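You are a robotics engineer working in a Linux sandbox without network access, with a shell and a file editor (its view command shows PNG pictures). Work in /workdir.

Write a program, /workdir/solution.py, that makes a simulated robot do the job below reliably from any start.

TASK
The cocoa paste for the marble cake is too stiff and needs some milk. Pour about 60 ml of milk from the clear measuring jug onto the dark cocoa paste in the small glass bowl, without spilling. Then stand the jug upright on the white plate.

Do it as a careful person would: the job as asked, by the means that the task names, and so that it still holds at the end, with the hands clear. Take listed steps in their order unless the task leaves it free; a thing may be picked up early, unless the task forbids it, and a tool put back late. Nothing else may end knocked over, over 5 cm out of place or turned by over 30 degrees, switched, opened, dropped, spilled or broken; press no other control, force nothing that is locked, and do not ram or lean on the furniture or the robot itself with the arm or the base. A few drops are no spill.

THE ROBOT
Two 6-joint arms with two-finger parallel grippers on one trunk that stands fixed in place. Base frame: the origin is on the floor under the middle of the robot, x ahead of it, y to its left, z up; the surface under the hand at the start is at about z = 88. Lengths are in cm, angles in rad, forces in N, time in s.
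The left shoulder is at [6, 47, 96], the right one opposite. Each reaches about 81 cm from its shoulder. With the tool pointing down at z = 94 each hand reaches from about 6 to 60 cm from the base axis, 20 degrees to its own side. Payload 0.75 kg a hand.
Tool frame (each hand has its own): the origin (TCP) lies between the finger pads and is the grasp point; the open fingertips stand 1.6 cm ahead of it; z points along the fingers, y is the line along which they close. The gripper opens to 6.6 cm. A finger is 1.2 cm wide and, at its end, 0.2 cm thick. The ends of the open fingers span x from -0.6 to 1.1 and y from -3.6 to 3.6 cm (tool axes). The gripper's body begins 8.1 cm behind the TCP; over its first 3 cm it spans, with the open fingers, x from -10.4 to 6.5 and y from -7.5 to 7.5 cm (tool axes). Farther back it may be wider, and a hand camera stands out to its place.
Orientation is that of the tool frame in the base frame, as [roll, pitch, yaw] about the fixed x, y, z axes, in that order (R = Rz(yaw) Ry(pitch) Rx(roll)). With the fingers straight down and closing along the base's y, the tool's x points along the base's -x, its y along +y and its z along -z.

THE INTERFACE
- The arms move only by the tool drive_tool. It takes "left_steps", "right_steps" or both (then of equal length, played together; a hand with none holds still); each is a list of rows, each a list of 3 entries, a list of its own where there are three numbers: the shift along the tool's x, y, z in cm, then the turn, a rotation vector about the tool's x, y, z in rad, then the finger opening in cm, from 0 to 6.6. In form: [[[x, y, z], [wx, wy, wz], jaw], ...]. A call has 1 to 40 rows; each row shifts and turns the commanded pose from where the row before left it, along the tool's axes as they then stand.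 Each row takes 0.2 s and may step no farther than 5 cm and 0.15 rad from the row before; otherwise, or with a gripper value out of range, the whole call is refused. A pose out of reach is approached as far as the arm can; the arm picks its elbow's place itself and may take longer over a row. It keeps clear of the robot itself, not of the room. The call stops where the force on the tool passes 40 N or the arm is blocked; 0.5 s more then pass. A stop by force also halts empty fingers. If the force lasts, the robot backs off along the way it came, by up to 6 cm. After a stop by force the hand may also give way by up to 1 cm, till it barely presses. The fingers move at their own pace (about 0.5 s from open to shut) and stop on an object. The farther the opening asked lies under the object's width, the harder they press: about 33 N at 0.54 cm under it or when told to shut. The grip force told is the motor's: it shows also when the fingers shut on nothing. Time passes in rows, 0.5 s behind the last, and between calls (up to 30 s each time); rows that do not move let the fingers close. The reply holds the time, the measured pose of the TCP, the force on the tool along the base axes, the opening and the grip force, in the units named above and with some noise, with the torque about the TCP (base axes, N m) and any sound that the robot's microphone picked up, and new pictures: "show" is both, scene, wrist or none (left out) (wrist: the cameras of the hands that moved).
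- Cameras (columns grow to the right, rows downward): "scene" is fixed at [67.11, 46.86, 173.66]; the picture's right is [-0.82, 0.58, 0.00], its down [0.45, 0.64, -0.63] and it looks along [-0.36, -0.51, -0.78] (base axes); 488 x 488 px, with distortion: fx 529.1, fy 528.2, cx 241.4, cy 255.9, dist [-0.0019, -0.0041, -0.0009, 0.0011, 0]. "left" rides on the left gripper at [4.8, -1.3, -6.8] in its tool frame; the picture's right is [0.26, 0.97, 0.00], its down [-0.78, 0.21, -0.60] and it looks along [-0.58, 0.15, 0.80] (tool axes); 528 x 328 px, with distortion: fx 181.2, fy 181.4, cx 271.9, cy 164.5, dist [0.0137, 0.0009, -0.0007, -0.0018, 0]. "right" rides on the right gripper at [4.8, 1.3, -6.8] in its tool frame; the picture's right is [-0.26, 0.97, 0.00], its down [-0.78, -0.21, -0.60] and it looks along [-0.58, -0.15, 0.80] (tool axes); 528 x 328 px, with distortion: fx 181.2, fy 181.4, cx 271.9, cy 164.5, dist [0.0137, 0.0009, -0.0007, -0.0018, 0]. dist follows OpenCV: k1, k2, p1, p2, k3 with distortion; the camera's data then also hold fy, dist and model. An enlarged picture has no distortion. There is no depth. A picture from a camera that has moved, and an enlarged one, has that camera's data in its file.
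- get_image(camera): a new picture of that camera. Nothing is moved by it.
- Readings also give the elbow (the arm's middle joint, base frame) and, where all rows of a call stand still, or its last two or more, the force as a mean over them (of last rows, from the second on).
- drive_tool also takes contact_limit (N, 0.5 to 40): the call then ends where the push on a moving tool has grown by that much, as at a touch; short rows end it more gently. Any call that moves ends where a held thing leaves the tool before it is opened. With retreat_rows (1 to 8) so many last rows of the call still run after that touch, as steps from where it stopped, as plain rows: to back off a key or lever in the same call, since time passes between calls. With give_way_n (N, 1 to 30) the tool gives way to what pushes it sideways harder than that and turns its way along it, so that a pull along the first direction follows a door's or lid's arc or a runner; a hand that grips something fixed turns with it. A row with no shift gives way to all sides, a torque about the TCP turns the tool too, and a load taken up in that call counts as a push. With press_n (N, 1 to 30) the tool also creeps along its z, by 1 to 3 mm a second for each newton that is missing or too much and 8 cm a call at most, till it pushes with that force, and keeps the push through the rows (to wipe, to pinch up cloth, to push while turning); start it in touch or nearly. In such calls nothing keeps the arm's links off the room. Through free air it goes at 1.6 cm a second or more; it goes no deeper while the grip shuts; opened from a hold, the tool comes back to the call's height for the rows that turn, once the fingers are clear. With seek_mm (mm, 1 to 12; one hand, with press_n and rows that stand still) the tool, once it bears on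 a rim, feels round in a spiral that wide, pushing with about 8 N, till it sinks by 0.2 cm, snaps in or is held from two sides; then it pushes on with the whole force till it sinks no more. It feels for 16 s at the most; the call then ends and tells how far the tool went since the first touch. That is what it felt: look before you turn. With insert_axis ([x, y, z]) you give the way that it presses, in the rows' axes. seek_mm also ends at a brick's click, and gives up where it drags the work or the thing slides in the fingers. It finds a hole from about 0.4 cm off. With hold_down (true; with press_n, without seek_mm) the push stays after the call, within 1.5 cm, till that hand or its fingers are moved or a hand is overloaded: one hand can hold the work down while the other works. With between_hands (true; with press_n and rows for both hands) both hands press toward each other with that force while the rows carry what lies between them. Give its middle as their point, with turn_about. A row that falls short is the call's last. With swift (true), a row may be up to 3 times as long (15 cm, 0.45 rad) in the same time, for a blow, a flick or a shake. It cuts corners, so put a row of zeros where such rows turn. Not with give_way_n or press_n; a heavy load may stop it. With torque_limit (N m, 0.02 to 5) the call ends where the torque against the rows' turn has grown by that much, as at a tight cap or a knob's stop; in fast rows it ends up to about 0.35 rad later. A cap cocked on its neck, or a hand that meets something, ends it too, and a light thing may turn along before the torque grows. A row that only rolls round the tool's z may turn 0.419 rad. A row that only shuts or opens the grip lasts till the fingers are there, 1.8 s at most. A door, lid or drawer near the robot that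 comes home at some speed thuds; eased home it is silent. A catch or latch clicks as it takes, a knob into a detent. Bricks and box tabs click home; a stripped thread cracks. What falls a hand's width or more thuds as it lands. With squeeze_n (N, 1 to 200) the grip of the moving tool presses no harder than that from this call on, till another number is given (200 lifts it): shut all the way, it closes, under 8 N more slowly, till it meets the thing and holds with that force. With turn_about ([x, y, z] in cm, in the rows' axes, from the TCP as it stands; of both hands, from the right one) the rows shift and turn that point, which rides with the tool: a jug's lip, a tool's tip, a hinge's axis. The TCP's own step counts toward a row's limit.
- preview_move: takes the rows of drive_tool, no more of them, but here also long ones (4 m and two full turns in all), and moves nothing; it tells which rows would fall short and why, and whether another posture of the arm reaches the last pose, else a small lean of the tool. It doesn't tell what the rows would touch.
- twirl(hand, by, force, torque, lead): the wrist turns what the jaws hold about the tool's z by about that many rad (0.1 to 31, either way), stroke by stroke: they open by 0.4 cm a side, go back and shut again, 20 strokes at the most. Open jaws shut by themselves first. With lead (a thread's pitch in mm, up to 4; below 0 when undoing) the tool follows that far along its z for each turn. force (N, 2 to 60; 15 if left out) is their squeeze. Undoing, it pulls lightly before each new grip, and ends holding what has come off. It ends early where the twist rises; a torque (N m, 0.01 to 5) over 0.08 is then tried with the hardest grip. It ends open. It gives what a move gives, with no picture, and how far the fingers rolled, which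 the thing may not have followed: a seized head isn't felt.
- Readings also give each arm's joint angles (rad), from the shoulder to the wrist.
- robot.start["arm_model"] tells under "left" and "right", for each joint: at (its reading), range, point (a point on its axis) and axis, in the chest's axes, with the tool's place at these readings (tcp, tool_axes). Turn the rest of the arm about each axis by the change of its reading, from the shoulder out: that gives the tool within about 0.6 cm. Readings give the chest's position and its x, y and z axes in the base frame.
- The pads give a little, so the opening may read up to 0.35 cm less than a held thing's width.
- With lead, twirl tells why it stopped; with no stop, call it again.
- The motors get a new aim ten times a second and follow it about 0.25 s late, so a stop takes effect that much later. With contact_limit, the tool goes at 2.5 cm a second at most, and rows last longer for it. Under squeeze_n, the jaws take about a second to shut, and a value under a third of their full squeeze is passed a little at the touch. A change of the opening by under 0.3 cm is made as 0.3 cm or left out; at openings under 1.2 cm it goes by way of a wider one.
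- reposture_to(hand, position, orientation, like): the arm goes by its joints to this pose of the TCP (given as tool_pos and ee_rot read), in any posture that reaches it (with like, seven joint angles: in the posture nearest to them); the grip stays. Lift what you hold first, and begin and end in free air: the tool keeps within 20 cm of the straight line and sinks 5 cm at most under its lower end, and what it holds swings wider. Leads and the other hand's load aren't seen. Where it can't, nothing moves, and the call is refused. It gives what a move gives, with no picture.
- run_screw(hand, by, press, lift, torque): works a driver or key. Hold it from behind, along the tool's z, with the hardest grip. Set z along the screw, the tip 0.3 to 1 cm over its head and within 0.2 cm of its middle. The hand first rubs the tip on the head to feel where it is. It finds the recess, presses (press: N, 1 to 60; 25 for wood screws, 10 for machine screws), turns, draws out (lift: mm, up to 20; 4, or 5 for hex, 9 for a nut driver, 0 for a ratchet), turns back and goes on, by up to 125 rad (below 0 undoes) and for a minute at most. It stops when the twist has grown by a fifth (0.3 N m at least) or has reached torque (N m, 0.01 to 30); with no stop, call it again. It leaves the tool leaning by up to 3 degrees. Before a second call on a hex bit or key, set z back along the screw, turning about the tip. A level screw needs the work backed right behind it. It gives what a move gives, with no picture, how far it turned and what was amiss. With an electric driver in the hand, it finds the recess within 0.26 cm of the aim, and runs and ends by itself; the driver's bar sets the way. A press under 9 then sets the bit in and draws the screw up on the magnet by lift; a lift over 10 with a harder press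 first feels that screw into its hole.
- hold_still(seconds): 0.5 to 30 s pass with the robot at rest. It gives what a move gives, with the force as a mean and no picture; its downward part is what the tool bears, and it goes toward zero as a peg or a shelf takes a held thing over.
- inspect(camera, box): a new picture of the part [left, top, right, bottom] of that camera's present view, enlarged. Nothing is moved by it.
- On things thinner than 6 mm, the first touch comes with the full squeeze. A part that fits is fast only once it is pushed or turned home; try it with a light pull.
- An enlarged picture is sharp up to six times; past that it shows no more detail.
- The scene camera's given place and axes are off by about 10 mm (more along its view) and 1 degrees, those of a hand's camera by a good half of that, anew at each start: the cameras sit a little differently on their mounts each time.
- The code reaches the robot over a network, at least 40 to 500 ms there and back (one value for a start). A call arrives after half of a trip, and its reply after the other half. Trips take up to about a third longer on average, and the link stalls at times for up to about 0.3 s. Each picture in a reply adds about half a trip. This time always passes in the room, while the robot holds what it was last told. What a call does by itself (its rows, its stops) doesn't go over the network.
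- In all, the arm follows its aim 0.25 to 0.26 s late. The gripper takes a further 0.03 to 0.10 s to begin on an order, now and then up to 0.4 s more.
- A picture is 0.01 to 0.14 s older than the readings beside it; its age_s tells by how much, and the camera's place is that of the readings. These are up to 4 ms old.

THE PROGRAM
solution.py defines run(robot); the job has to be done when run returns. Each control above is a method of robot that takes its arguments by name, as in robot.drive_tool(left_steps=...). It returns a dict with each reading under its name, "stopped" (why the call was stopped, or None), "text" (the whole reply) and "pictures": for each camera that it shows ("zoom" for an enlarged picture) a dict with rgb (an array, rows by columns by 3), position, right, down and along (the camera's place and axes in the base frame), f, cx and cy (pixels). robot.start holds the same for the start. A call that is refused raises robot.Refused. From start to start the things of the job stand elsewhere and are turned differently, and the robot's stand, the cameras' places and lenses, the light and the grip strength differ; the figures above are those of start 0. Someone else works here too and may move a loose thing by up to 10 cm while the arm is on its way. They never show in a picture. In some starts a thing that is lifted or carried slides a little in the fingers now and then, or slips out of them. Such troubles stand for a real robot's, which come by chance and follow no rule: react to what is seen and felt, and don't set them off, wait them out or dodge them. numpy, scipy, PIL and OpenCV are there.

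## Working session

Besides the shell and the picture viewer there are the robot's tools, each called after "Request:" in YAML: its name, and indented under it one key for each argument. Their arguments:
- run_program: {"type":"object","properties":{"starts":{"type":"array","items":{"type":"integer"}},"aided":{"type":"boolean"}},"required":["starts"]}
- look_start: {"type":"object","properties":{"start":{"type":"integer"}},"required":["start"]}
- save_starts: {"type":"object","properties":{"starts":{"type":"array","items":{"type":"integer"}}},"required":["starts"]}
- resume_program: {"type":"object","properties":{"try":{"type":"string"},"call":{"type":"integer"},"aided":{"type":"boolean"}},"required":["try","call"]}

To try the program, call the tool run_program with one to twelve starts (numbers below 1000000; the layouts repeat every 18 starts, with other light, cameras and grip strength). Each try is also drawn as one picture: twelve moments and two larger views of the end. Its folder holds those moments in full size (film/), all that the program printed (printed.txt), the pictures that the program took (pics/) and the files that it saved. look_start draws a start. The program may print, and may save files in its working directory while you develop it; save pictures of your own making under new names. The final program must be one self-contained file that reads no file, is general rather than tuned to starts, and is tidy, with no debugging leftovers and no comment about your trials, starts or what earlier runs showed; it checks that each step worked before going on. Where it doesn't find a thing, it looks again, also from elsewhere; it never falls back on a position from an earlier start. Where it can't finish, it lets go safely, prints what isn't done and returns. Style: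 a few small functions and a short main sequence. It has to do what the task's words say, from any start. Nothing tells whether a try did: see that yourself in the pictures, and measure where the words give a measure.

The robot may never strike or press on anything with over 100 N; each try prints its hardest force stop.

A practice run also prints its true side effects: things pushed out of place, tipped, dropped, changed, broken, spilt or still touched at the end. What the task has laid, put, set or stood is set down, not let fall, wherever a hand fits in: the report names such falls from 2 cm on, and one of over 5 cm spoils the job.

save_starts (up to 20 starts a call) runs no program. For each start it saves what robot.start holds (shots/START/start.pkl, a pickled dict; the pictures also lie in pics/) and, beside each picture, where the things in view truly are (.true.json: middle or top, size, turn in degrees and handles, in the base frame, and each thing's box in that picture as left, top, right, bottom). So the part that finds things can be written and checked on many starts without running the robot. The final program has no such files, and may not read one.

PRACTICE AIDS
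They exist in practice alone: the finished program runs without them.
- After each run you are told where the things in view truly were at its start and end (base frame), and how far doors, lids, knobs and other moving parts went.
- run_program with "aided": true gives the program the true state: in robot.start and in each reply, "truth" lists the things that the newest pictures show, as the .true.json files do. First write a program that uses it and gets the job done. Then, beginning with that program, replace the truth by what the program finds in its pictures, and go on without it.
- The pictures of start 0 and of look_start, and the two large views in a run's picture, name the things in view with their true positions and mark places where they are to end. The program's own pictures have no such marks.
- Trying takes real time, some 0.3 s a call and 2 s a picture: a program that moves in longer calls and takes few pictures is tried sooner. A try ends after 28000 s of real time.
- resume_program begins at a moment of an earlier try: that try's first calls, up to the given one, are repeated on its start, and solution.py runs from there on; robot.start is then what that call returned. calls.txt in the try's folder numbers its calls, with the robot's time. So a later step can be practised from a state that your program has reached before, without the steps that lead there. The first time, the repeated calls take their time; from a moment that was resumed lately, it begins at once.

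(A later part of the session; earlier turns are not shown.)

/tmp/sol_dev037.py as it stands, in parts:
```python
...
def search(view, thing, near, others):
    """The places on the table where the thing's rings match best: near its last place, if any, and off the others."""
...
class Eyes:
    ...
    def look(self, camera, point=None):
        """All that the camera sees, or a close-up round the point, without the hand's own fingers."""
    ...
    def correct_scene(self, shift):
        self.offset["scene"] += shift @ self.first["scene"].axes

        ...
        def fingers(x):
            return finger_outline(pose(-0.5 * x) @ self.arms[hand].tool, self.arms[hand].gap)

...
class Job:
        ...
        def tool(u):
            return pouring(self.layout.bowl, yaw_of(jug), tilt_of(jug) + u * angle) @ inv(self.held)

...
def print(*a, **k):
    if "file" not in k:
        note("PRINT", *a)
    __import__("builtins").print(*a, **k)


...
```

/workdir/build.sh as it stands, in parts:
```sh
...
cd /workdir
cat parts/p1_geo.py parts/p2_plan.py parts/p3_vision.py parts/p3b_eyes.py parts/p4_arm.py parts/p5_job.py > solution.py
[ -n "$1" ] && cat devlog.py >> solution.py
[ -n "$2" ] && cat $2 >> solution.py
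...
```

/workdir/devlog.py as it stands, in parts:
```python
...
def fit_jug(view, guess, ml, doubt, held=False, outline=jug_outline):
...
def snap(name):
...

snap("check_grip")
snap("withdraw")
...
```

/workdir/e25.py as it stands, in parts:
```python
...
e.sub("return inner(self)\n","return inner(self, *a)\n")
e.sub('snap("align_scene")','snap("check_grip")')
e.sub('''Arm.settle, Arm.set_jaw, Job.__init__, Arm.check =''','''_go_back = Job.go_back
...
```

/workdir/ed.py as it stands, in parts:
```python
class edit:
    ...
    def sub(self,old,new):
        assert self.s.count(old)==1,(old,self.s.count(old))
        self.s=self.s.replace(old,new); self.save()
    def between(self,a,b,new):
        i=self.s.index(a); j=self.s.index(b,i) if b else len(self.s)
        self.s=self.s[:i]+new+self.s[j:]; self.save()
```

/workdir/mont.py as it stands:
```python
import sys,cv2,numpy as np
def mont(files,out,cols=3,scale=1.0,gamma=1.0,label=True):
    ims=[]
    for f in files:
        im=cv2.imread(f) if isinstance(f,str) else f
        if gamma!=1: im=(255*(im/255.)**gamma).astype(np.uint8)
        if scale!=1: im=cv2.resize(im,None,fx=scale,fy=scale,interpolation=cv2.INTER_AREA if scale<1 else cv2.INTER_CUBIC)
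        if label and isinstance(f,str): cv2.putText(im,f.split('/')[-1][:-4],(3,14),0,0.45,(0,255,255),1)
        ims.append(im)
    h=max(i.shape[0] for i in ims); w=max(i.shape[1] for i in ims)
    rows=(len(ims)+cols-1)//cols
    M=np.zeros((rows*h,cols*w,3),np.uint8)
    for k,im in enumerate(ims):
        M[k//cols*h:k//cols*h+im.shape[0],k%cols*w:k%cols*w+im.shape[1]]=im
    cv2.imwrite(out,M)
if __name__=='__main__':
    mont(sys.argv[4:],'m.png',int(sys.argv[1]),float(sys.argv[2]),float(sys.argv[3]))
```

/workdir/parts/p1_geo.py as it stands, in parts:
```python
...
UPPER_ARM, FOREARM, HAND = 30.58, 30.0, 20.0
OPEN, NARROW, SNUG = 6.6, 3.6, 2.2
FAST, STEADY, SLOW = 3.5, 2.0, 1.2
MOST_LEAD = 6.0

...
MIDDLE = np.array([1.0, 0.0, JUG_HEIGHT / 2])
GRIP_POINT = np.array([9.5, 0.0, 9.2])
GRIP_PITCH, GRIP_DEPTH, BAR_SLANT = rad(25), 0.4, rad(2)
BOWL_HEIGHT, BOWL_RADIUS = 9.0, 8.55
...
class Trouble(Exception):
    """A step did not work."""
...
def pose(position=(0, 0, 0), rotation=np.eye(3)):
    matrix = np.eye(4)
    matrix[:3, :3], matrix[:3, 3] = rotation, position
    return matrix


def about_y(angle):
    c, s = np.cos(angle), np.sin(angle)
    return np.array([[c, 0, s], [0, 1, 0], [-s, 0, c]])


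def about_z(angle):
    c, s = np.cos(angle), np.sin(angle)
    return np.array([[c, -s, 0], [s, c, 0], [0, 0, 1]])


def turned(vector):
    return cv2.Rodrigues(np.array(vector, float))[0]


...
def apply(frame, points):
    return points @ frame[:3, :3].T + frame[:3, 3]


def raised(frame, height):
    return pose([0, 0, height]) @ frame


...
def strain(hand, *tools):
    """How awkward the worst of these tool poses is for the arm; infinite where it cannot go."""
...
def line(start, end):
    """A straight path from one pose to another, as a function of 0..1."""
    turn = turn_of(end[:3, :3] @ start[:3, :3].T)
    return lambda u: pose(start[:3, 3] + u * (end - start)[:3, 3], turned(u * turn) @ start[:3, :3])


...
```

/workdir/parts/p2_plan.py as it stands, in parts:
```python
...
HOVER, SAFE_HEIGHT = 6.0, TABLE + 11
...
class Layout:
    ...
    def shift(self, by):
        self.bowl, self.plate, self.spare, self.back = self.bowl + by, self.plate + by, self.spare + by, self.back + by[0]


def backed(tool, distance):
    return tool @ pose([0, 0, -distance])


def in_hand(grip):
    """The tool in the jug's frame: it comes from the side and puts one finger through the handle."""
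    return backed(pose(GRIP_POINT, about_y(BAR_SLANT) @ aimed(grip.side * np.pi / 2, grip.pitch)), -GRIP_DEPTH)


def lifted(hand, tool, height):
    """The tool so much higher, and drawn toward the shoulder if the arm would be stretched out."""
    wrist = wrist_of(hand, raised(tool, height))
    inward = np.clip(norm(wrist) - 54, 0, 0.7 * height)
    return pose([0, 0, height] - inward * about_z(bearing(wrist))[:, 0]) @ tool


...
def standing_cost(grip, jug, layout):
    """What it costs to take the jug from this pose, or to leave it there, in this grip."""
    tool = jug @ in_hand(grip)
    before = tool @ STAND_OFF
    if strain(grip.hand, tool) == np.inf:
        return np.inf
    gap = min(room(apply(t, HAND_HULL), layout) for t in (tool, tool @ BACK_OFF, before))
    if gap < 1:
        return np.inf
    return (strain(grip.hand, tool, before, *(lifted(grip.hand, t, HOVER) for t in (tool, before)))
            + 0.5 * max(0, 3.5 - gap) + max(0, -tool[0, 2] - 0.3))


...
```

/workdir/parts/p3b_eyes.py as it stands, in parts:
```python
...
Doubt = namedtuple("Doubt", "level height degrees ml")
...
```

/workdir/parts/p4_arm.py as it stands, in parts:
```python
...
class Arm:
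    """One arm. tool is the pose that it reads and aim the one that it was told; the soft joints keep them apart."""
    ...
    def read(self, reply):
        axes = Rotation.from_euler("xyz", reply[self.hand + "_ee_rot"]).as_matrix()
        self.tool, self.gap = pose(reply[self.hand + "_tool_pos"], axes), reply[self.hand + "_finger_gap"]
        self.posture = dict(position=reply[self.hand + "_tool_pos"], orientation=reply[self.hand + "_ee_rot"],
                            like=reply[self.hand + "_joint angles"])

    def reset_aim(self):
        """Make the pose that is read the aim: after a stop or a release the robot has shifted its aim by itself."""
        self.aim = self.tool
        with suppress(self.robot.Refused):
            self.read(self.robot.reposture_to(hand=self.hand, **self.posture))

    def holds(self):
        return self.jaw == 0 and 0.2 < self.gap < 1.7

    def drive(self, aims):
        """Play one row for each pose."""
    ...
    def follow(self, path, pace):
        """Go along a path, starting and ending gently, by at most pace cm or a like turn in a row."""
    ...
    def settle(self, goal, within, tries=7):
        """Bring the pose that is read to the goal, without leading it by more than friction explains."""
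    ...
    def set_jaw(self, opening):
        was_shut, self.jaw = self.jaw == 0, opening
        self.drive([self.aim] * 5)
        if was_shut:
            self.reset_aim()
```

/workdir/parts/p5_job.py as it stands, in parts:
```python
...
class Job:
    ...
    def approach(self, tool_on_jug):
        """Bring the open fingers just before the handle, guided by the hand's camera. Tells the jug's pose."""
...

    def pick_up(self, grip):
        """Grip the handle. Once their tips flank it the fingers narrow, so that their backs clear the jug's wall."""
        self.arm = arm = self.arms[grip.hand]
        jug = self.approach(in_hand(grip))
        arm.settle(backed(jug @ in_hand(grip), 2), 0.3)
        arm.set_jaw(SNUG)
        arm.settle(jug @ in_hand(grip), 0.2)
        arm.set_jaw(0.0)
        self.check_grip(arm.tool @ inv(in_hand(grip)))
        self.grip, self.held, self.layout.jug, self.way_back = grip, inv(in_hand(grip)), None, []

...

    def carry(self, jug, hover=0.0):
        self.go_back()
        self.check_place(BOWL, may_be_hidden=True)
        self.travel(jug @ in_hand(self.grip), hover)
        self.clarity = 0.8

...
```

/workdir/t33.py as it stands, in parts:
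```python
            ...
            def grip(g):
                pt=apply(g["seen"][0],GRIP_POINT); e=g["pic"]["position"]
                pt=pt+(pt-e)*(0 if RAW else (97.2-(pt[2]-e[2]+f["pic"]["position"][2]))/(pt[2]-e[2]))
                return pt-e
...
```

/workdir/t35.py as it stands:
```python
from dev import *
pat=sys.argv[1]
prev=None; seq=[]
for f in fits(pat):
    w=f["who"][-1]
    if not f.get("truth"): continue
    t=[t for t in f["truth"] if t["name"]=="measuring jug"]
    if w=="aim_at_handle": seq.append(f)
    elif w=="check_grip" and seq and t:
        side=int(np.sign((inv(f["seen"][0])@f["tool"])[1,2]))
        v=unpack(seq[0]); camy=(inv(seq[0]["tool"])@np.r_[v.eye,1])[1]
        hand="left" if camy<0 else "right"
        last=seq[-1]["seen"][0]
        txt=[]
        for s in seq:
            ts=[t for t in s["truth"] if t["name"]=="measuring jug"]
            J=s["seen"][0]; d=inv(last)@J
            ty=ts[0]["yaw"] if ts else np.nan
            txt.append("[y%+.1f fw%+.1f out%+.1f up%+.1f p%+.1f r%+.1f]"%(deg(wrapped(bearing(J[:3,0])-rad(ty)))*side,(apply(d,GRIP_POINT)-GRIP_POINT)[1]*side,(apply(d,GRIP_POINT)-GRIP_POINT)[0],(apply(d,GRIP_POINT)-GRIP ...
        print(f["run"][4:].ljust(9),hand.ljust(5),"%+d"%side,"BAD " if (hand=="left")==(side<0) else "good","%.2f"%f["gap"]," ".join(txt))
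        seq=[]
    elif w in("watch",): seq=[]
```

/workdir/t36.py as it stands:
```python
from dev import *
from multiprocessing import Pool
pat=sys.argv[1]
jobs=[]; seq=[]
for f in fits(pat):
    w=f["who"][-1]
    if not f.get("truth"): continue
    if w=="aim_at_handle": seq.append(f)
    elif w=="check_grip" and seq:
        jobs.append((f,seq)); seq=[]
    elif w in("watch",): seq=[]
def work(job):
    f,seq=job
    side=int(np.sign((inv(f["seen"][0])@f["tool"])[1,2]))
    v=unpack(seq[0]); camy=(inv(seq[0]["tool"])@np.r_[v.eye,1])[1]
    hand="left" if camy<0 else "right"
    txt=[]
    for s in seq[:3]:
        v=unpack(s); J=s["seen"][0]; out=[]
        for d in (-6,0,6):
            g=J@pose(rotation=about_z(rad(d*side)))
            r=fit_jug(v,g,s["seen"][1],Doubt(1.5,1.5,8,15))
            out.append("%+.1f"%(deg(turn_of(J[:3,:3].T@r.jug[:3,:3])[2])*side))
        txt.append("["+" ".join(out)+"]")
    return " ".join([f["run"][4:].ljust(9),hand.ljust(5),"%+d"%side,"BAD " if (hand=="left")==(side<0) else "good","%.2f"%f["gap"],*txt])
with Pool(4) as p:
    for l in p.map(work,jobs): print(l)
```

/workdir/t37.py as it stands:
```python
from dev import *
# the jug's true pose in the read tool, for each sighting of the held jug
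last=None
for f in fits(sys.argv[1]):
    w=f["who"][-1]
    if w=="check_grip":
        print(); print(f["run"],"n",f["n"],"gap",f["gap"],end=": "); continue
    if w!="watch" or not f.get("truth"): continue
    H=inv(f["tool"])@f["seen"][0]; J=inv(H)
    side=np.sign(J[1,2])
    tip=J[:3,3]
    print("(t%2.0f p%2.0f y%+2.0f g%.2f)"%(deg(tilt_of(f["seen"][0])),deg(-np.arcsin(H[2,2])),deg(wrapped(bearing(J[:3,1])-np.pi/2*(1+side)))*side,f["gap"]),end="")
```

```bash
cd /workdir; grep -n -A16 "pick_up Grip(hand='right', side=-1" runs/037_start31/dev.txt | cut -c1-200; grep -nE " 1[4-7][0-9]\.[0-9]" runs/037_start31/calls.txt | tr '\n' ';'; grep -n "gap 0\.[01]" runs/037_start45/dev.txt | head -3 | cut -c1-200; grep -n -B3 -A6 "SOUND\|not between" runs/037_start45/dev.txt | cut -c1-220 | head -40
```

```text
61: 139.1 pick_up Grip(hand='right', side=-1, pitch=np.float64(0.4363323129985824))
62- 143.0     jaw right 3.6 gap 3.60 [ 25.04 -80.06 122.57] TRUE [30.6, 7.3, 95.2] yaw 123.0 tilt 0 z [88.0, 102.5]
63- 156.2   o027 bowl [ 41.94 -10.38  88.41] 0.87 TRUE [42.8, -9.6, 92.5] yaw 155.0 tilt 0 z [88.0, 97.0]
64- 156.2   o028 aim_at [31.36  6.32 87.96] yaw 122.1 tilt 1.8 ml 122.1 g 0.77 w 0.74 moved 1.8 2deg TRUE [30.6, 7.3, 95.2] yaw 123.0 tilt 0 z [88.0, 102.5]
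65- 159.2   o029 fit_st [29.99  5.37 87.94] yaw 122.1 tilt 1.0 ml 125.1 g 0.79 w 0.70 moved 0.3 1deg TRUE [30.6, 7.3, 95.2] yaw 123.0 tilt 0 z [88.0, 102.5]
66- 159.2   o030 aim_at [31.25  6.33 88.02] yaw 122.7 tilt 1.9 ml 129.5 g 0.72 w 0.77 moved 0.2 1deg TRUE [30.6, 7.3, 95.2] yaw 123.0 tilt 0 z [88.0, 102.5]
67- 164.7     settle 1 calls, off 0.22 [ 0.05  0.09 -0.2 ] lead [0.14 0.07 0.47] 0.9deg F [-1.5, -3.6, 3.3] gap 3.60
68- 164.7   o031 aim_at [31.54  6.04 88.18] yaw 122.2 tilt 2.5 ml 122.0 g 0.51 w 0.59 moved 0.3 1deg TRUE [30.6, 7.3, 95.2] yaw 123.0 tilt 0 z [88.0, 102.5]
69- 167.9     settle 2 calls, off 0.19 [0.15 0.12 0.01] lead [0.03 0.17 0.85] 1.2deg F [-0.4, -20.4, -0.3] gap 3.60
70- 169.8     jaw right 2.2 gap 2.20 [25.17 13.88 97.67] TRUE [30.6, 7.3, 95.2] yaw 123.0 tilt 0 z [88.0, 102.5]
71- 172.3     settle 2 calls, off 0.07 [ 0.06 -0.01 -0.03] lead [0.09 0.19 1.01] 1.1deg F [-2.2, -18.2, -0.4] gap 2.20
72- 174.1     jaw right 0.0 gap 0.62 [26.64 14.66 96.87] TRUE [30.5, 7.3, 95.2] yaw 122.0 tilt 0 z [88.0, 102.5]
73- 174.1   o032 check_ [30.09  5.34 88.23] yaw 121.5 tilt 0.9 ml 122.2 g 0.77 w 0.70 moved 1.6 3deg TRUE [30.5, 7.3, 95.3] yaw 122.0 tilt 0 z [88.0, 102.5]
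74- 174.1 pour
75- 174.1 carry [ 42.24  -9.64 106.44] yaw 140.0 tilt 0.0
76- 174.1   o033 bowl [42.53 -9.86 88.51] 0.86 TRUE [42.8, -9.6, 92.5] yaw 155.0 tilt 0 z [88.0, 97.0]
77- 179.0     LEAD right 4.1 [ 0.2  -0.71  4.05] 3.3deg at [ 26.16  11.96 106.72]
84:84 140.2 s inspect;85:85 143.0 s drive_tool;86:86 151.7 s drive_tool;87:87 155.0 s drive_tool;88:88 156.2 s drive_tool;89:89 156.3 s inspect;90:90 156.9 s inspect;91:91 159.2 s drive_tool;92:92 159.3 s inspect;93:93 160.6 s inspect;94:94 164.7 s drive_tool;95:95 164.8 s inspect;96:96 166.9 s drive_tool;97:97 167.9 s drive_tool;98:98 169.8 s drive_tool;99:99 171.2 s drive_tool;100:100 172.3 s drive_tool;101:101 174.1 s drive_tool;102:102 174.2 s inspect;103:103 174.4 s inspect;104:104 175.5 s inspect;105:105 179.0 s drive_tool;
```

```bash
cd /workdir; cat > x_depth2.py <<'E'
np.set_printoptions(precision=2, suppress=True, linewidth=200)
def truth(robot,arm,name):
    r=robot.get_image(camera="scene")
    t=[t for t in r["truth"] if t["name"]=="measuring jug"][0]
    a=rad(t["yaw"]); h=np.array(t["centre"])+8.1*about_z(a)[:,0]
    z=t["foot_top_z"]
    print("%-12s"%name, "yaw",t["yaw"], "tilt",t["tilt"], "gap %.2f"%arm.gap, "handle in tool", apply(inv(arm.tool),h), z)
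    return h,a
def run(robot):
    r=robot.hold_still(seconds=0.5)
    arm=Arm(robot,"right"); arm.jaw=2.2; arm.read(r); arm.reset_aim()
    h0,a0=truth(robot,arm,"start")
    goal=arm.tool@pose([0,0,2-0.4])
    for d in DEPTHS:
        print("depth",d)
        h,a=truth(robot,arm,"before")
        g=pose(np.r_[(h-h0)[:2],0]+goal[:3,3],about_z(a-a0)@goal[:3,:3])
        g=backed(g,-d)
        arm.settle(backed(g,1),0.15); arm.settle(g,0.12)
        truth(robot,arm,"in")
        arm.set_jaw(0.0)
        truth(robot,arm,"shut")
        cv2.imwrite("c%.1f.png"%d,robot.inspect(camera="right",box=[140,60,400,260])["pictures"]["zoom"]["rgb"][:,:,::-1])
        up=raised(g,10)
        arm.settle(up,0.3); truth(robot,arm,"lifted")
        for ang in (25,-20):
            arm.follow(line(arm.aim,arm.aim@pose(rotation=about_y(rad(ang)))),STEADY)
            arm.follow(line(arm.aim,arm.aim@pose(rotation=about_y(rad(-ang)))),STEADY)
            arm.settle(up,0.3); truth(robot,arm,"rocked %d"%ang)
        high=raised(up,8); arm.settle(high,1)
        axis=about_z(a)[:,1]
        for k in range(2):
            A=arm.aim; B=pose(A[:3,3],turned(-rad(50)*axis)@A[:3,:3])
            arm.follow(line(A,B),STEADY); arm.drive([arm.aim]*25); arm.follow(line(B,A),STEADY)
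        arm.settle(up,0.3); truth(robot,arm,"tilted")
        for k in range(3):
            arm.follow(line(arm.aim,raised(arm.aim,8)),4); arm.follow(line(arm.aim,raised(arm.aim,-8)),4)
        arm.settle(up,0.3); truth(robot,arm,"shaken")
        cv2.imwrite("d%.1f.png"%d,robot.inspect(camera="right",box=[140,60,400,260])["pictures"]["zoom"]["rgb"][:,:,::-1])
        arm.settle(raised(g,2.5),0.3); arm.settle(raised(g,0),0.3,tries=3)
        arm.set_jaw(2.2); truth(robot,arm,"opened")
DEPTHS=(0.4,-0.1,-0.6,-1.1,-1.6)
E
cat parts/p1_geo.py parts/p2_plan.py parts/p4_arm.py x_depth2.py > solution.py
```

```text
(no output)
```

Request:
resume_program:
  try: "037_start31"
  call: 98
  aided: true

```text
start 31: the program crashed; ended at 194 s after 24 calls; force stops 0; side effects: jug is still touched; picture: runs/039_start31/film.png
truly, at the start (base frame, cm): measuring jug middle [31.9, 14.0, 95.2], turned 73.0 degrees; small glass bowl middle [42.8, -9.6, 92.5], turned 155.0 degrees; side plate middle [64.0, 16.0, 89.0], turned -90.0 degrees; oven glove middle [35.7, -76.9, 89.4], turned -86.0 degrees; whisk middle [53.5, 36.0, 90.7], turned -87.0 degrees; pastry brush middle [63.0, -44.5, 88.6], turned -2.0 degrees
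truly, at the end (base frame, cm): measuring jug middle [30.3, 7.8, 101.7], turned 122.0 degrees; small glass bowl middle [42.8, -9.6, 92.5], turned 155.0 degrees; side plate middle [64.0, 16.0, 89.0], turned -90.0 degrees; kitchen scale tare button middle [41.6, 74.2, 89.9], slid to -0.0 (shut 0.0, open 0.2); whisk middle [53.5, 36.0, 90.7], turned -87.0 degrees; baking cupboard drawer middle [48.6, 0.0, 75.8], slid to 0.0 (shut 0.0, open 47.5); kitchen scale middle [50.0, 80.0, 88.9], turned -88.0 degrees
truly, parts that move: baking cupboard drawer slides from 0 (shut) to 475 (open) mm: 0 at the start, 0 to 0 on the way, 0 at the end; kitchen scale tare button slides from 0 (shut) to 2 (open) mm: -0 at the start, -0 to -0 on the way, -0 at the end
start        yaw 123.0 tilt 0 gap 2.20 handle in tool [ 1.41 -0.18  1.74] [88.0, 102.5]
depth 0.4
before       yaw 123.0 tilt 0 gap 2.20 handle in tool [ 1.41 -0.18  1.74] [88.0, 102.5]
in           yaw 123.0 tilt 0 gap 2.20 handle in tool [ 1.4  -0.24 -0.25] [88.0, 102.5]
shut         yaw 123.0 tilt 0 gap 0.58 handle in tool [ 1.3  -0.11 -0.34] [88.0, 102.6]
lifted       yaw 122.0 tilt 3 gap 0.60 handle in tool [ 1.32 -0.2  -0.34] [94.0, 109.4]
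Traceback (most recent call last):
  File "solution.py", line 486, in run
    arm.follow(line(arm.aim,arm.aim@pose(rotation=about_y(rad(ang)))),STEADY)
    ~~~~~~~~~~^^^^^^^^^^^^^^^^^^^^^^^^^^^^^^^^^^^^^^^^^^^^^^^^^^^^^^^^^^^^^^^
  File "solution.py", line 438, in follow
    raise Trouble(f"the {self.hand} arm would run into a limit")
<run_path>.Trouble: the right arm would run into a limit
```

```bash
cd /workdir; sed -i 's/for ang in (25,-20)/for ang in (-20,)/' x_depth2.py; echo 'strain=lambda *a: 0.0' >> x_depth2.py
cat parts/p1_geo.py parts/p2_plan.py parts/p4_arm.py x_depth2.py > solution.py
```

```text
(no output)
```

Request:
resume_program:
  try: "037_start31"
  call: 98
  aided: true

```text
start 31: the program ran to its end; ended at 581 s after 216 calls; force stops 0; side effects: none; picture: runs/040_start31/film.png
truly, at the start (base frame, cm): measuring jug middle [31.9, 14.0, 95.2], turned 73.0 degrees; small glass bowl middle [42.8, -9.6, 92.5], turned 155.0 degrees; side plate middle [64.0, 16.0, 89.0], turned -90.0 degrees; oven glove middle [35.7, -76.9, 89.4], turned -86.0 degrees; whisk middle [53.5, 36.0, 90.7], turned -87.0 degrees; pastry brush middle [63.0, -44.5, 88.6], turned -2.0 degrees
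truly, at the end (base frame, cm): measuring jug middle [29.5, 6.9, 95.2], turned 113.0 degrees; small glass bowl middle [42.8, -9.6, 92.5], turned 155.0 degrees; side plate middle [64.0, 16.0, 89.0], turned -90.0 degrees; kitchen scale tare button middle [41.6, 74.2, 89.9], slid to -0.0 (shut 0.0, open 0.2); whisk middle [53.5, 36.0, 90.7], turned -87.0 degrees; kitchen scale middle [50.0, 80.0, 88.9], turned -88.0 degrees
truly, parts that move: kitchen scale tare button slides from 0 (shut) to 2 (open) mm: -0 at the start, -0 to -0 on the way, -0 at the end
9]
rocked -20   yaw 119.0 tilt 3 gap 0.86 handle in tool [ 1.98 -0.05  0.75] [96.6, 112.2]
tilted       yaw 121.0 tilt 1 gap 0.86 handle in tool [ 1.59 -0.13  0.56] [95.1, 109.9]
shaken       yaw 121.0 tilt 2 gap 0.86 handle in tool [ 1.78 -0.12  0.76] [96.7, 111.7]
opened       yaw 121.0 tilt 0 gap 2.24 handle in tool [ 1.03 -0.1   0.53] [88.0, 102.5]
depth -0.6
before       yaw 121.0 tilt 0 gap 2.24 handle in tool [ 1.03 -0.1   0.53] [88.0, 102.5]
in           yaw 121.0 tilt 0 gap 2.24 handle in tool [ 1.61 -0.34  1.16] [88.0, 102.5]
shut         yaw 121.0 tilt 0 gap 0.90 handle in tool [ 1.73 -0.07  1.09] [88.0, 102.6]
lifted       yaw 121.0 tilt 2 gap 0.92 handle in tool [ 2.08 -0.07  1.16] [95.8, 111.0]
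rocked -20   yaw 120.0 tilt 2 gap 0.92 handle in tool [ 2.07 -0.01  1.28] [96.1, 111.5]
tilted       yaw 121.0 tilt 1 gap 0.92 handle in tool [ 1.74 -0.14  1.12] [94.9, 109.6]
shaken       yaw 122.0 tilt 2 gap 0.94 handle in tool [ 2.11 -0.09  1.22] [96.5, 111.7]
opened       yaw 121.0 tilt 0 gap 2.20 handle in tool [ 1.1  -0.37  0.87] [88.0, 102.5]
depth -1.1
before       yaw 121.0 tilt 0 gap 2.20 handle in tool [ 1.1  -0.37  0.87] [88.0, 102.5]
in           yaw 121.0 tilt 0 gap 2.20 handle in tool [ 1.6  -0.18  1.69] [88.0, 102.5]
shut         yaw 121.0 tilt 0 gap 0.96 handle in tool [ 1.65 -0.04  1.58] [88.0, 102.6]
lifted       yaw 121.0 tilt 1 gap 0.96 handle in tool [ 1.66 -0.18  1.61] [96.4, 111.3]
rocked -20   yaw 115.0 tilt 5 gap 0.98 handle in tool [ 1.9  -0.19  1.43] [97.0, 112.6]
tilted       yaw 117.0 tilt 5 gap 0.96 handle in tool [ 1.44 -0.2   1.34] [94.7, 110.9]
shaken       yaw 117.0 tilt 3 gap 0.96 handle in tool [ 1.62 -0.18  1.59] [96.7, 112.2]
opened       yaw 118.0 tilt 0 gap 2.16 handle in tool [ 1.25 -0.29  1.11] [88.0, 102.5]
depth -1.6
before       yaw 118.0 tilt 0 gap 2.16 handle in tool [ 1.25 -0.29  1.11] [88.0, 102.5]
in           yaw 118.0 tilt 0 gap 2.16 handle in tool [ 1.51 -0.25  1.73] [88.0, 102.5]
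shut         yaw 117.0 tilt 0 gap 0.96 handle in tool [ 1.37 -0.03  1.75] [88.0, 102.5]
lifted       yaw 118.0 tilt 4 gap 0.96 handle in tool [ 1.2  -0.24  1.55] [93.8, 109.8]
rocked -20   yaw 112.0 tilt 4 gap 0.96 handle in tool [ 1.53 -0.21  1.67] [96.6, 112.2]
tilted       yaw 112.0 tilt 5 gap 0.96 handle in tool [ 1.26 -0.22  1.6 ] [94.9, 110.9]
shaken       yaw 113.0 tilt 3 gap 0.96 handle in tool [ 1.46 -0.15  1.73] [97.1, 112.5]
opened       yaw 113.0 tilt 0 gap 2.16 handle in tool [ 1.21 -0.28  1.31] [88.0, 102.5]
```

```bash
cd /workdir; head -20 runs/040_start31/printed.txt; cd runs/040_start31; python ../../mont.py 3 1 0.7 c0.4.png c-0.1.png c-0.6.png c-1.1.png c-1.6.png d0.4.png; ls m.png ../../m.png
```

```text
start        yaw 123.0 tilt 0 gap 2.20 handle in tool [ 1.41 -0.18  1.74] [88.0, 102.5]
depth 0.4
before       yaw 123.0 tilt 0 gap 2.20 handle in tool [ 1.41 -0.18  1.74] [88.0, 102.5]
in           yaw 123.0 tilt 0 gap 2.20 handle in tool [ 1.33 -0.16 -0.26] [88.0, 102.5]
shut         yaw 123.0 tilt 0 gap 0.58 handle in tool [ 1.28 -0.07 -0.34] [88.0, 102.6]
lifted       yaw 122.0 tilt 3 gap 0.58 handle in tool [ 1.27 -0.14 -0.43] [94.1, 109.4]
rocked -20   yaw 122.0 tilt 2 gap 0.60 handle in tool [ 1.31 -0.14 -0.35] [96.2, 111.3]
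tilted       yaw 122.0 tilt 3 gap 0.58 handle in tool [ 1.31 -0.17 -0.41] [95.8, 111.1]
shaken       yaw 122.0 tilt 2 gap 0.60 handle in tool [ 1.44 -0.19 -0.34] [97.3, 112.2]
opened       yaw 122.0 tilt 0 gap 2.18 handle in tool [ 1.09 -0.15 -0.35] [88.0, 102.5]
depth -0.1
before       yaw 122.0 tilt 0 gap 2.18 handle in tool [ 1.09 -0.15 -0.35] [88.0, 102.5]
in           yaw 122.0 tilt 0 gap 2.18 handle in tool [ 1.49 -0.23  0.6 ] [88.0, 102.5]
shut         yaw 122.0 tilt 0 gap 0.84 handle in tool [ 1.46 -0.12  0.6 ] [88.0, 102.5]
lifted       yaw 122.0 tilt 2 gap 0.84 handle in tool [ 1.83 -0.12  0.68] [95.7, 110.9]
rocked -20   yaw 119.0 tilt 3 gap 0.86 handle in tool [ 1.98 -0.05  0.75] [96.6, 112.2]
tilted       yaw 121.0 tilt 1 gap 0.86 handle in tool [ 1.59 -0.13  0.56] [95.1, 109.9]
shaken       yaw 121.0 tilt 2 gap 0.86 handle in tool [ 1.78 -0.12  0.76] [96.7, 111.7]
opened       yaw 121.0 tilt 0 gap 2.24 handle in tool [ 1.03 -0.1   0.53] [88.0, 102.5]
depth -0.6
../../m.png
m.png
```

```bash
cd /workdir; cat > t39.py <<'E'
import re,glob,sys,collections
rows=collections.defaultdict(list)
for pat in sys.argv[1:]:
  for f in sorted(glob.glob(pat+"/dev.txt")):
    g=None
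    for l in open(f):
        m=re.search(r"pick_up (?:Grip\(hand=)?\(?'(\w+)', (?:side=)?(-?1)",l)
        if m: g=(m[1],int(m[2]))
        m=re.search(r"jaw \w+ 0.0 gap ([\d.]+)",l)
        if m and g: rows[g].append(float(m[1]))
for g in sorted(rows): print(g,len(rows[g]),sorted(rows[g]))
E
python t39.py 'runs/016*' 'runs/017*' 'runs/019*' 'runs/02[0-6]*'; echo; python t39.py 'runs/037*'; cp runs/040_start31/m.png m.png
```

```text
('left', -1) 28 [0.59, 0.82, 0.84, 0.85, 0.86, 0.86, 0.86, 0.86, 0.87, 0.88, 0.88, 0.88, 0.88, 0.92, 0.93, 0.93, 0.93, 0.94, 0.94, 0.94, 0.94, 0.94, 0.95, 0.96, 0.96, 0.96, 0.96, 0.98]
('left', 1) 63 [0.6, 0.6, 0.6, 0.62, 0.62, 0.63, 0.65, 0.66, 0.66, 0.66, 0.76, 0.79, 0.79, 0.8, 0.81, 0.81, 0.81, 0.81, 0.81, 0.82, 0.82, 0.82, 0.82, 0.82, 0.82, 0.82, 0.82, 0.82, 0.82, 0.84, 0.84, 0.84, 0.84, 0.84, 0.84, 0.84, 0.84, 0.85, 0.86, 0.86, 0.86, 0.86, 0.86, 0.87, 0.88, 0.88, 0.9, 0.91, 0.92, 0.92, 0.92, 0.92, 0.94, 0.94, 0.94, 0.94, 0.94, 0.94, 0.95, 0.95, 0.95, 0.95, 0.97]
('right', -1) 27 [0.62, 0.65, 0.8, 0.8, 0.8, 0.8, 0.8, 0.81, 0.82, 0.83, 0.84, 0.84, 0.84, 0.84, 0.85, 0.86, 0.86, 0.86, 0.86, 0.88, 0.89, 0.91, 0.93, 0.93, 0.95, 0.95, 0.96]
('right', 1) 11 [0.76, 0.83, 0.84, 0.87, 0.88, 0.92, 0.93, 0.94, 0.94, 0.95, 0.95]

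('left', -1) 7 [0.8, 0.83, 0.9, 0.94, 0.94, 0.96, 0.96]
('left', 1) 7 [0.55, 0.57, 0.61, 0.61, 0.62, 0.66, 0.82]
('right', -1) 5 [0.6, 0.62, 0.64, 0.82, 0.83]
('right', 1) 2 [0.86, 0.96]
```

View /workdir/m.png

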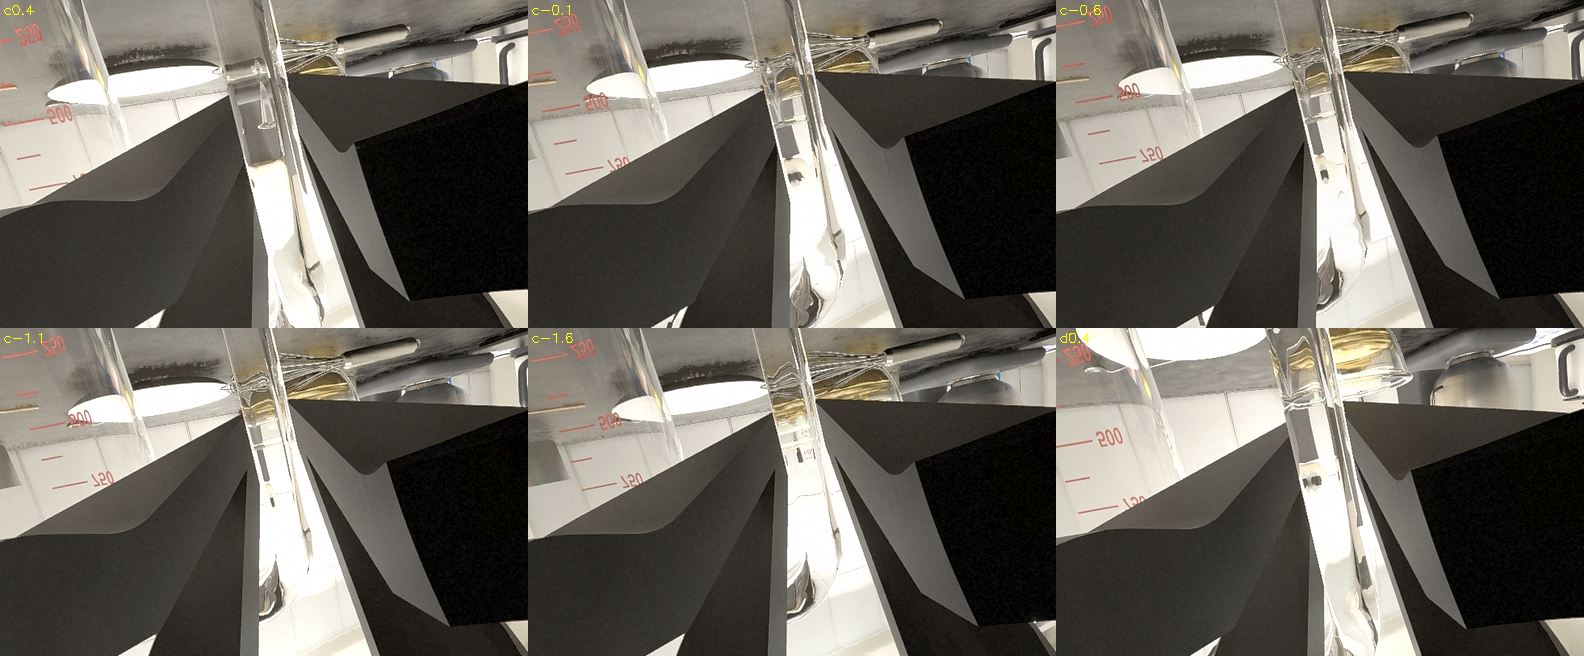

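```bash
cd /workdir; grep -h "jaw\|gap" runs/037_start45/dev.txt | sed -n 14,60p | cut -c1-150 | tail -8; grep -h -A1 "jaw .* 2.2" runs/037*/dev.txt runs/032*/dev.txt | grep -B1 "backed out" | grep -o "TRUE \[[^]]*\] yaw [-0-9.]*" | paste - - | head -40; python -c "
import cv2; im=cv2.imread('runs/037_start45/g04.jpg'); cv2.imwrite('m.png',im[:80])"; cat ed.py
```

```text
 159.3     settle 1 calls, off 1.17 [-0.36 -0.66  0.9 ] lead [0.15 0.32 0.45] 1.0deg F [-4.2, -10.3, -10.4] gap 0.96
 169.9     settle 1 calls, off 0.12 [0.07 0.02 0.1 ] lead [0.08 0.27 0.22] 1.2deg F [-4.0, -9.0, -4.2] gap 0.96
 175.4     settle 1 calls, off 0.21 [-0.04  0.05  0.2 ] lead [0.12 0.19 0.03] 1.5deg F [0.8, -0.5, 2.2] gap 0.95
 179.1     settle 1 calls, off 0.11 [ 0.05 -0.01  0.09] lead [ 0.07  0.18 -0.02] 1.6deg F [0.7, 0.7, 3.2] gap 0.95
 182.7     settle 1 calls, off 0.04 [0.02 0.02 0.03] lead [ 0.06  0.17 -0.  ] 1.5deg F [1.8, 0.3, 2.7] gap 0.95
left_finger_gap: 2.18
right_finger_gap: 0.0
 227.8     jaw right 2.2 gap 2.20 [ 31.21  -5.36 109.89] TRUE [35.9, -2.6, 95.2] yaw -110.0 tilt 0 z [88.0, 102.5]
TRUE [38.0, 21.5, 95.2] yaw 150.0	TRUE [38.0, 21.5, 95.2] yaw 150.0
TRUE [39.1, 11.2, 95.2] yaw -91.0	TRUE [39.1, 11.2, 95.2] yaw -91.0
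TRUE [39.1, 11.4, 95.2] yaw -90.0	TRUE [39.1, 11.4, 95.2] yaw -90.0
TRUE [68.2, 19.4, 95.9] yaw -139.0	TRUE [68.2, 19.4, 95.9] yaw -139.0
TRUE [30.8, 7.4, 95.2] yaw 126.0	TRUE [30.8, 7.4, 95.2] yaw 126.0
TRUE [30.2, 16.0, 95.2] yaw -168.0	TRUE [30.2, 16.0, 95.2] yaw -168.0
TRUE [63.1, 15.4, 95.9] yaw -148.0	TRUE [63.1, 15.4, 95.9] yaw -148.0
TRUE [31.9, 10.3, 95.2] yaw 143.0	TRUE [31.9, 10.3, 95.2] yaw 143.0
TRUE [62.9, 5.3, 95.9] yaw -152.0	TRUE [62.9, 5.3, 95.9] yaw -152.0
TRUE [33.7, -4.6, 95.2] yaw 96.0	TRUE [33.7, -4.6, 95.2] yaw 96.0
TRUE [36.8, -2.3, 95.2] yaw -175.0	TRUE [36.8, -2.3, 95.2] yaw -175.0
TRUE [33.0, 13.4, 95.2] yaw 73.0	TRUE [33.0, 13.4, 95.2] yaw 73.0
TRUE [30.8, 7.1, 95.2] yaw 121.0	TRUE [30.6, 7.3, 95.2] yaw 123.0
TRUE [30.0, 15.8, 95.2] yaw -169.0	TRUE [30.0, 15.8, 95.2] yaw -169.0
TRUE [63.2, 14.8, 95.9] yaw -147.0	TRUE [63.2, 14.8, 95.9] yaw -147.0
TRUE [37.4, 15.0, 95.2] yaw 141.0	TRUE [36.9, 14.9, 95.2] yaw 147.0
TRUE [62.9, 9.9, 95.9] yaw -152.0	TRUE [62.9, 9.9, 95.9] yaw -152.0
TRUE [35.2, 15.7, 95.2] yaw -18.0	TRUE [35.2, 15.7, 95.2] yaw -18.0
TRUE [35.9, -2.6, 95.2] yaw -110.0	TRUE [35.9, -2.6, 95.2] yaw -110.0
class edit:
    def __init__(self,path): self.path=path; self.s=open(path).read()
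    def save(self): open(self.path,'w').write(self.s)
    def sub(self,old,new):
        assert self.s.count(old)==1,(old,self.s.count(old))
        self.s=self.s.replace(old,new); self.save()
    def between(self,a,b,new):
        i=self.s.index(a); j=self.s.index(b,i) if b else len(self.s)
        self.s=self.s[:i]+new+self.s[j:]; self.save()
```

View /workdir/m.png

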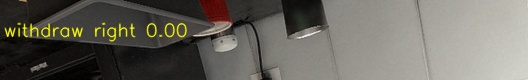

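```bash
cd /workdir; grep -n "Poured" -A40 runs/037_start45/dev.txt | cut -c1-260 | head -60; grep -n "STOPPED" -B6 -A12 runs/032_start45/dev.txt | cut -c1-220 | head -50
```

```text
83: 209.3 PRINT Poured 60 ml.
84- 218.3 carry [32.63  4.09 88.  ] yaw -100.0 tilt 0.0 6.0
85- 218.3   o046 bowl [ 42.01 -15.58  88.23] 0.64 TRUE [42.7, -14.7, 92.5] yaw -102.0 tilt 0 z [88.0, 97.0]
86- 224.3 STOPPED time: 224.3
87-left_tool_pos: [25.03, 80.01, 122.3]
88-left_ee_rot: [3.141, 1.121, -2.094]
89-left_contact_force: [0.7, 1.2, 0.0]
90-left_ft_torque: [-0.05, -0.01, 0.01]
91-left_finger_gap: 2.18
92-left_finger_force: 0.0
93-left_joint angles: [-1.047, -0.504, 0.0, 1.878, -0.002, 0.649, 0.0]
94-left_elbow: [1.42, 38.98, 125.1]
95-right_tool_pos: [31.25, -5.44, 110.45]
96-right_ee_rot: [3.033, 1.126, 2.867]
97-right_contact_force: [-0.5, 0.5, -0.2]
98-right_ft_torque: [0.08, 0.05, 0.04]
99-right_finger_gap: 0.0
100-right_finger_force: 17.5
101-right_joint angles: [1.405, 0.323, 0.0, 1.367, -1.131, 1.51, 1.724]
102-right_elbow: [8.5, -31.99, 122.
103- 225.1 PRINT Trying again: the right arm was stopped in row 20 (right hand): the held thing left the tool; the commanded pose is now the measured one.
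104- 225.1 let_go
105- 225.1 withdraw
106- 227.8     jaw right 2.2 gap 2.20 [ 31.21  -5.36 109.89] TRUE [35.9, -2.6, 95.2] yaw -110.0 tilt 0 z [88.0, 102.5]
107- 233.7     backed out TRUE [35.9, -2.6, 95.2] yaw -110.0 tilt 0 z [88.0, 102.5]
108- 244.3 look_round
109- 244.3   o047 bowl [ 42.06 -15.45  88.05] 0.86 TRUE [42.7, -14.7, 92.5] yaw -102.0 tilt 0 z [88.0, 97.0]
110- 244.3   o048 plate [62.6  15.83 87.81] 0.86 TRUE [64.0, 16.0, 89.0] yaw -90.0 tilt 0 z [88.0, 90.0]
111- 244.3   o049 fit_st [35.39 -1.86 88.12] yaw -108.7 tilt 1.0 ml 61.5 g 0.84 w 0.52 moved 0.8 1deg TRUE [35.9, -2.6, 95.2] yaw -110.0 tilt 0 z [88.0, 102.5]
112- 244.3   o050 fit_st [35.39 -2.29 88.47] yaw -109.0 tilt 0.7 ml 66.9 g 0.85 w 0.54 moved 0.3 0deg TRUE [35.9, -2.6, 95.2] yaw -110.0 tilt 0 z [88.0, 102.5]
113- 244.3 PRINT Trying again: no grip on the handle leads on from here.
114- 244.3 let_go
115- 244.3 look_round
116- 244.3   o051 bowl [ 42.06 -15.44  88.04] 0.85 TRUE [42.7, -14.7, 92.5] yaw -102.0 tilt 0 z [88.0, 97.0]
117- 244.3   o052 plate [62.6  15.83 87.81] 0.86 TRUE [64.0, 16.0, 89.0] yaw -90.0 tilt 0 z [88.0, 90.0]
118- 244.3   o053 fit_st [35.37 -2.23 88.47] yaw -108.4 tilt 1.0 ml 65.3 g 0.86 w 0.54 moved 0.3 1deg TRUE [35.9, -2.6, 95.2] yaw -110.0 tilt 0 z [88.0, 102.5]
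119- 244.3   o054 fit_st [35.35 -2.23 88.43] yaw -108.0 tilt 0.8 ml 67.2 g 0.86 w 0.54 moved 0.2 0deg TRUE [35.9, -2.6, 95.2] yaw -110.0 tilt 0 z [88.0, 102.5]
120- 244.3 PRINT Trying again: no grip on the handle leads on from here.
121- 244.3 let_go
122- 244.3 look_round
123- 244.3   o055 bowl [ 42.06 -15.43  88.03] 0.85 TRUE [42.7, -14.7, 92.5] yaw -102.0 tilt 0 z [88.0, 97.0]
28-  68.0   o015 aim_at [43.6   8.04 87.63] yaw 92.6 tilt 1.5 ml 108.5 g 0.40 w 0.18 moved 0.2 1deg TRUE [44.3, 11.1, 95.2] yaw 92.0 tilt 0 z [88.0, 102.5]
29-  71.6     settle 2 calls, off 0.08 [ 0.03 -0.06  0.05] lead [ 0.18 -0.27 -0.35] 0.4deg F [-8.9, 10.5, 2.4] gap 3.58
30-  73.4     jaw left 0.0 gap 0.98 [43.32 17.67 96.65] TRUE [45.4, 10.4, 95.3] yaw 87.0 tilt 0 z [88.0, 102.5]
31-  73.4   o016 align_ [42.3   9.17 87.93] yaw 88.6 tilt 1.0 ml 127.2 g 0.83 w 0.78 moved 1.3 4deg TRUE [45.4, 10.4, 95.3] yaw 87.0 tilt 0 z [88.0, 102.5]
32-  73.4 carry [31.2  11.94 88.  ] yaw 0.0 tilt 0.0 6.0
33-  73.4   o017 bowl [ 40.61 -15.53  88.19] 0.88 TRUE [42.7, -14.7, 92.5] yaw -102.0 tilt 0 z [88.0, 97.0]
34:  87.0 STOPPED time: 87.0
35-left_tool_pos: [44.06, 9.4, 114.43]
36-left_ee_rot: [-3.058, 1.141, 1.993]
37-left_contact_force: [1.2, -2.6, 1.3]
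38-left_ft_torque: [0.07, -0.15, 0.11]
39-left_finger_gap: 0.0
40-left_finger_force: 17.1
41-left_joint angles: [0.565, 0.077, 0.0, 1.587, 1.019, 0.73, -1.164]
42-left_elbow: [12.89, 42.59, 125.49]
43-right_tool_pos: [24.93, -80.62, 121.78]
44-right_ee_rot: [3.098, 1.101, 2.059]
45-right_contact_force: [1.8, -1.0, 2.8]
46-right_ft_torque: [0.32, 0.22, -0.02]
```

```bash
cd /workdir; cp -r parts parts_v037; cat > e26.py <<'E'
from ed import edit
g=edit("parts/p1_geo.py")
g.sub("OPEN, NARROW, SNUG = 6.6, 3.6, 2.2\n","OPEN, NARROW, SNUG = 6.6, 3.6, 2.2\nEMPTY_GAP, FINGERTIP_GAP = 0.1, 0.89\n")
g.sub("GRIP_PITCH, GRIP_DEPTH, BAR_SLANT = rad(25), 0.4, rad(2)","GRIP_PITCH, GRIP_DEPTH, BAR_SLANT, SKEW = rad(25), 0.3, rad(2), rad(3.5)")
p=edit("parts/p2_plan.py")
p.sub('''def lifted(hand''','''def skewed(tool, grip):
    """The tool turned a little about its fingers, so that the gripper's body keeps off the jug's wall."""
    return pose(tool[:3, 3], about_z(grip.side * SKEW) @ tool[:3, :3])


def lifted(hand''')
p.sub('''    if gap < 1:
        return np.inf
    return (strain(grip.hand, tool, before, *(lifted(grip.hand, t, HOVER) for t in (tool, before)))
            + 0.5 * max(0, 3.5 - gap) + max(0, -tool[0, 2] - 0.3))''','''    return (strain(grip.hand, tool, before, *(lifted(grip.hand, t, HOVER) for t in (tool, before)))
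            + np.interp(gap, [0, 1, 3.5], [20, 1.25, 0], left=np.inf) + max(0, -tool[0, 2] - 0.3))''')
a=edit("parts/p4_arm.py")
a.sub("0.2 < self.gap < 1.7","EMPTY_GAP < self.gap < 1.7")
j=edit("parts/p5_job.py")
j.between("    def pick_up(self, grip):","    def carry(self",'''    def close_on_handle(self, grip):
        """Shut the fingers. They are closest at their tips, so a wide gap tells that they have to go deeper."""
        for _ in range(3):
            self.arm.set_jaw(0.0)
            if self.arm.gap < FINGERTIP_GAP:
                return
            deeper = backed(skewed(self.arm.tool, grip), -0.7)
            self.arm.set_jaw(SNUG)
            self.arm.settle(deeper, 0.2)
        raise Trouble("the handle stays at the fingertips")

    def align_scene(self, jug):
        """Compare the gripped jug's pose by the arm and by the scene camera. Half of the error goes to the camera."""
        seen = fit_jug(self.eyes.look("scene", apply(jug, MIDDLE)), jug, self.ml, Doubt(1.8, 1, 3, 15))
        if seen.glass > 0.55:
            error = apply(jug - seen.jug, GRIP_POINT) * [0.5, 0.5, 0]
            self.eyes.correct_scene(error)
            self.layout.shift(error)

    def pick_up(self, grip):
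        """Grip the handle. The hand goes in by short steps, as friction would lead a long one astray."""
        self.arm, tool_on_jug = self.arms[grip.hand], skewed(in_hand(grip), grip)
        tool = self.approach(tool_on_jug) @ tool_on_jug
        for distance, jaw in (3.9, NARROW), (2.9, NARROW), (2, NARROW), (1, SNUG), (0, SNUG):
            self.arm.jaw = jaw
            self.arm.settle(backed(tool, distance), 0.25)
        self.close_on_handle(grip)
        self.align_scene(self.arm.tool @ inv(tool_on_jug))
        self.grip, self.held, self.layout.jug, self.way_back = grip, inv(in_hand(grip)), None, []

''')
d=edit("devlog.py")
d.sub('snap("check_grip")','snap("align_scene")')
E
python e26.py; sed -i 's/"check_grip"/"align_scene"/' t35.py t36.py t37.py; ./build.sh dev; python tplan.py 0 18 | tail -22
```

```text
1339 solution.py
0 3  l-1(0.2) >[34,-0,110](0.2) r-1(0.2) POUR(0.6 y160 d45 w0.6) >[38,9,-180](0.0) l+1(0.0) PLATE(0.8 y-150) 2.4s
1 3  l-1(0.0) >[34,3,110](0.1) r-1(0.4) POUR(1.3 y-160 d43 w0.6) >[34,3,140](0.0) l+1(0.3) PLATE(1.1 y-150) 1.1s
2 1  r-1(0.0) POUR(2.0 y-180 d50 w1.4) PLATE(2.5 y150) 1.4s
3 2  l-1(0.4) >[34,-10,90](0.2) r-1(0.1) POUR(3.7 y110 d42 w2.7) PLATE(2.5 y150) 1.3s
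4 2  l-1(0.1) POUR(0.7 y40 d52 w0.6) >[38,17,140](0.3) l+1(0.5) PLATE(1.1 y-150) 0.8s
5 3  l+1(0.1) >[39,9,140](0.4) r-1(0.2) POUR(0.7 y160 d45 w0.7) >[39,9,140](0.2) l+1(0.4) PLATE(1.2 y-150) 0.9s
6 2  r+1(0.9) POUR(1.0 y-60 d37 w0.8) >[34,5,-100](0.1) l+1(0.2) PLATE(1.1 y-150) 1.0s
7 2  r-1(0.1) POUR(0.8 y-180 d46 w0.7) >[41,13,-180](0.1) l+1(0.0) PLATE(1.1 y-150) 1.2s
8 3  l-1(0.1) >[38,8,130](0.5) r-1(0.4) POUR(0.6 y170 d40 w0.6) >[34,8,140](0.0) l+1(0.3) PLATE(0.9 y-150) 1.1s
9 4  l-1(0.0) >[39,16,140](0.3) l+1(0.5) >[34,12,-90](0.0) r+1(0.4) POUR(2.4 y-120 d51 w1.8) >[34,12,-90](0.4) l+1(0.0) PLATE(0.8 y-150) 1.5s
10 2  r+1(1.2) POUR(0.8 y-60 d34 w0.7) >[33,5,-100](0.1) l+1(0.2) PLATE(1.1 y-150) 1.2s
11 1  l+1(0.8) POUR(1.1 y-160 d53 w0.6) PLATE(0.9 y-150) 0.7s
12 4  l-1(0.0) >[44,21,150](0.4) l+1(0.3) >[39,13,-90](0.0) r+1(0.4) POUR(3.7 y-120 d53 w2.3) >[39,13,-90](0.4) l+1(0.0) PLATE(0.7 y-140) 1.3s
13 3  l-1(0.1) >[31,9,130](0.4) r-1(0.4) POUR(0.7 y-170 d50 w0.6) >[31,16,-170](0.0) l+1(0.2) PLATE(0.8 y-150) 1.2s
14 2  r-1(1.4) POUR(1.8 y120 d50 w1.3) >[39,-4,-180](0.0) l+1(0.0) PLATE(1.2 y-150) 1.4s
15 2  r+1(1.0) POUR(1.0 y-70 d37 w1.0) >[34,6,-100](0.2) l+1(0.1) PLATE(1.1 y-150) 1.0s
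16 3  l+1(0.0) >[34,16,-170](0.2) r-1(0.1) POUR(0.6 y170 d39 w0.6) >[34,16,-170](0.1) l+1(0.2) PLATE(0.8 y-150) 1.3s
17 3  l-1(0.0) >[38,2,110](0.1) r-1(0.4) POUR(0.6 y170 d39 w0.6) >[38,9,-180](0.0) l+1(0.0) PLATE(1.1 y-150) 1.3s
```

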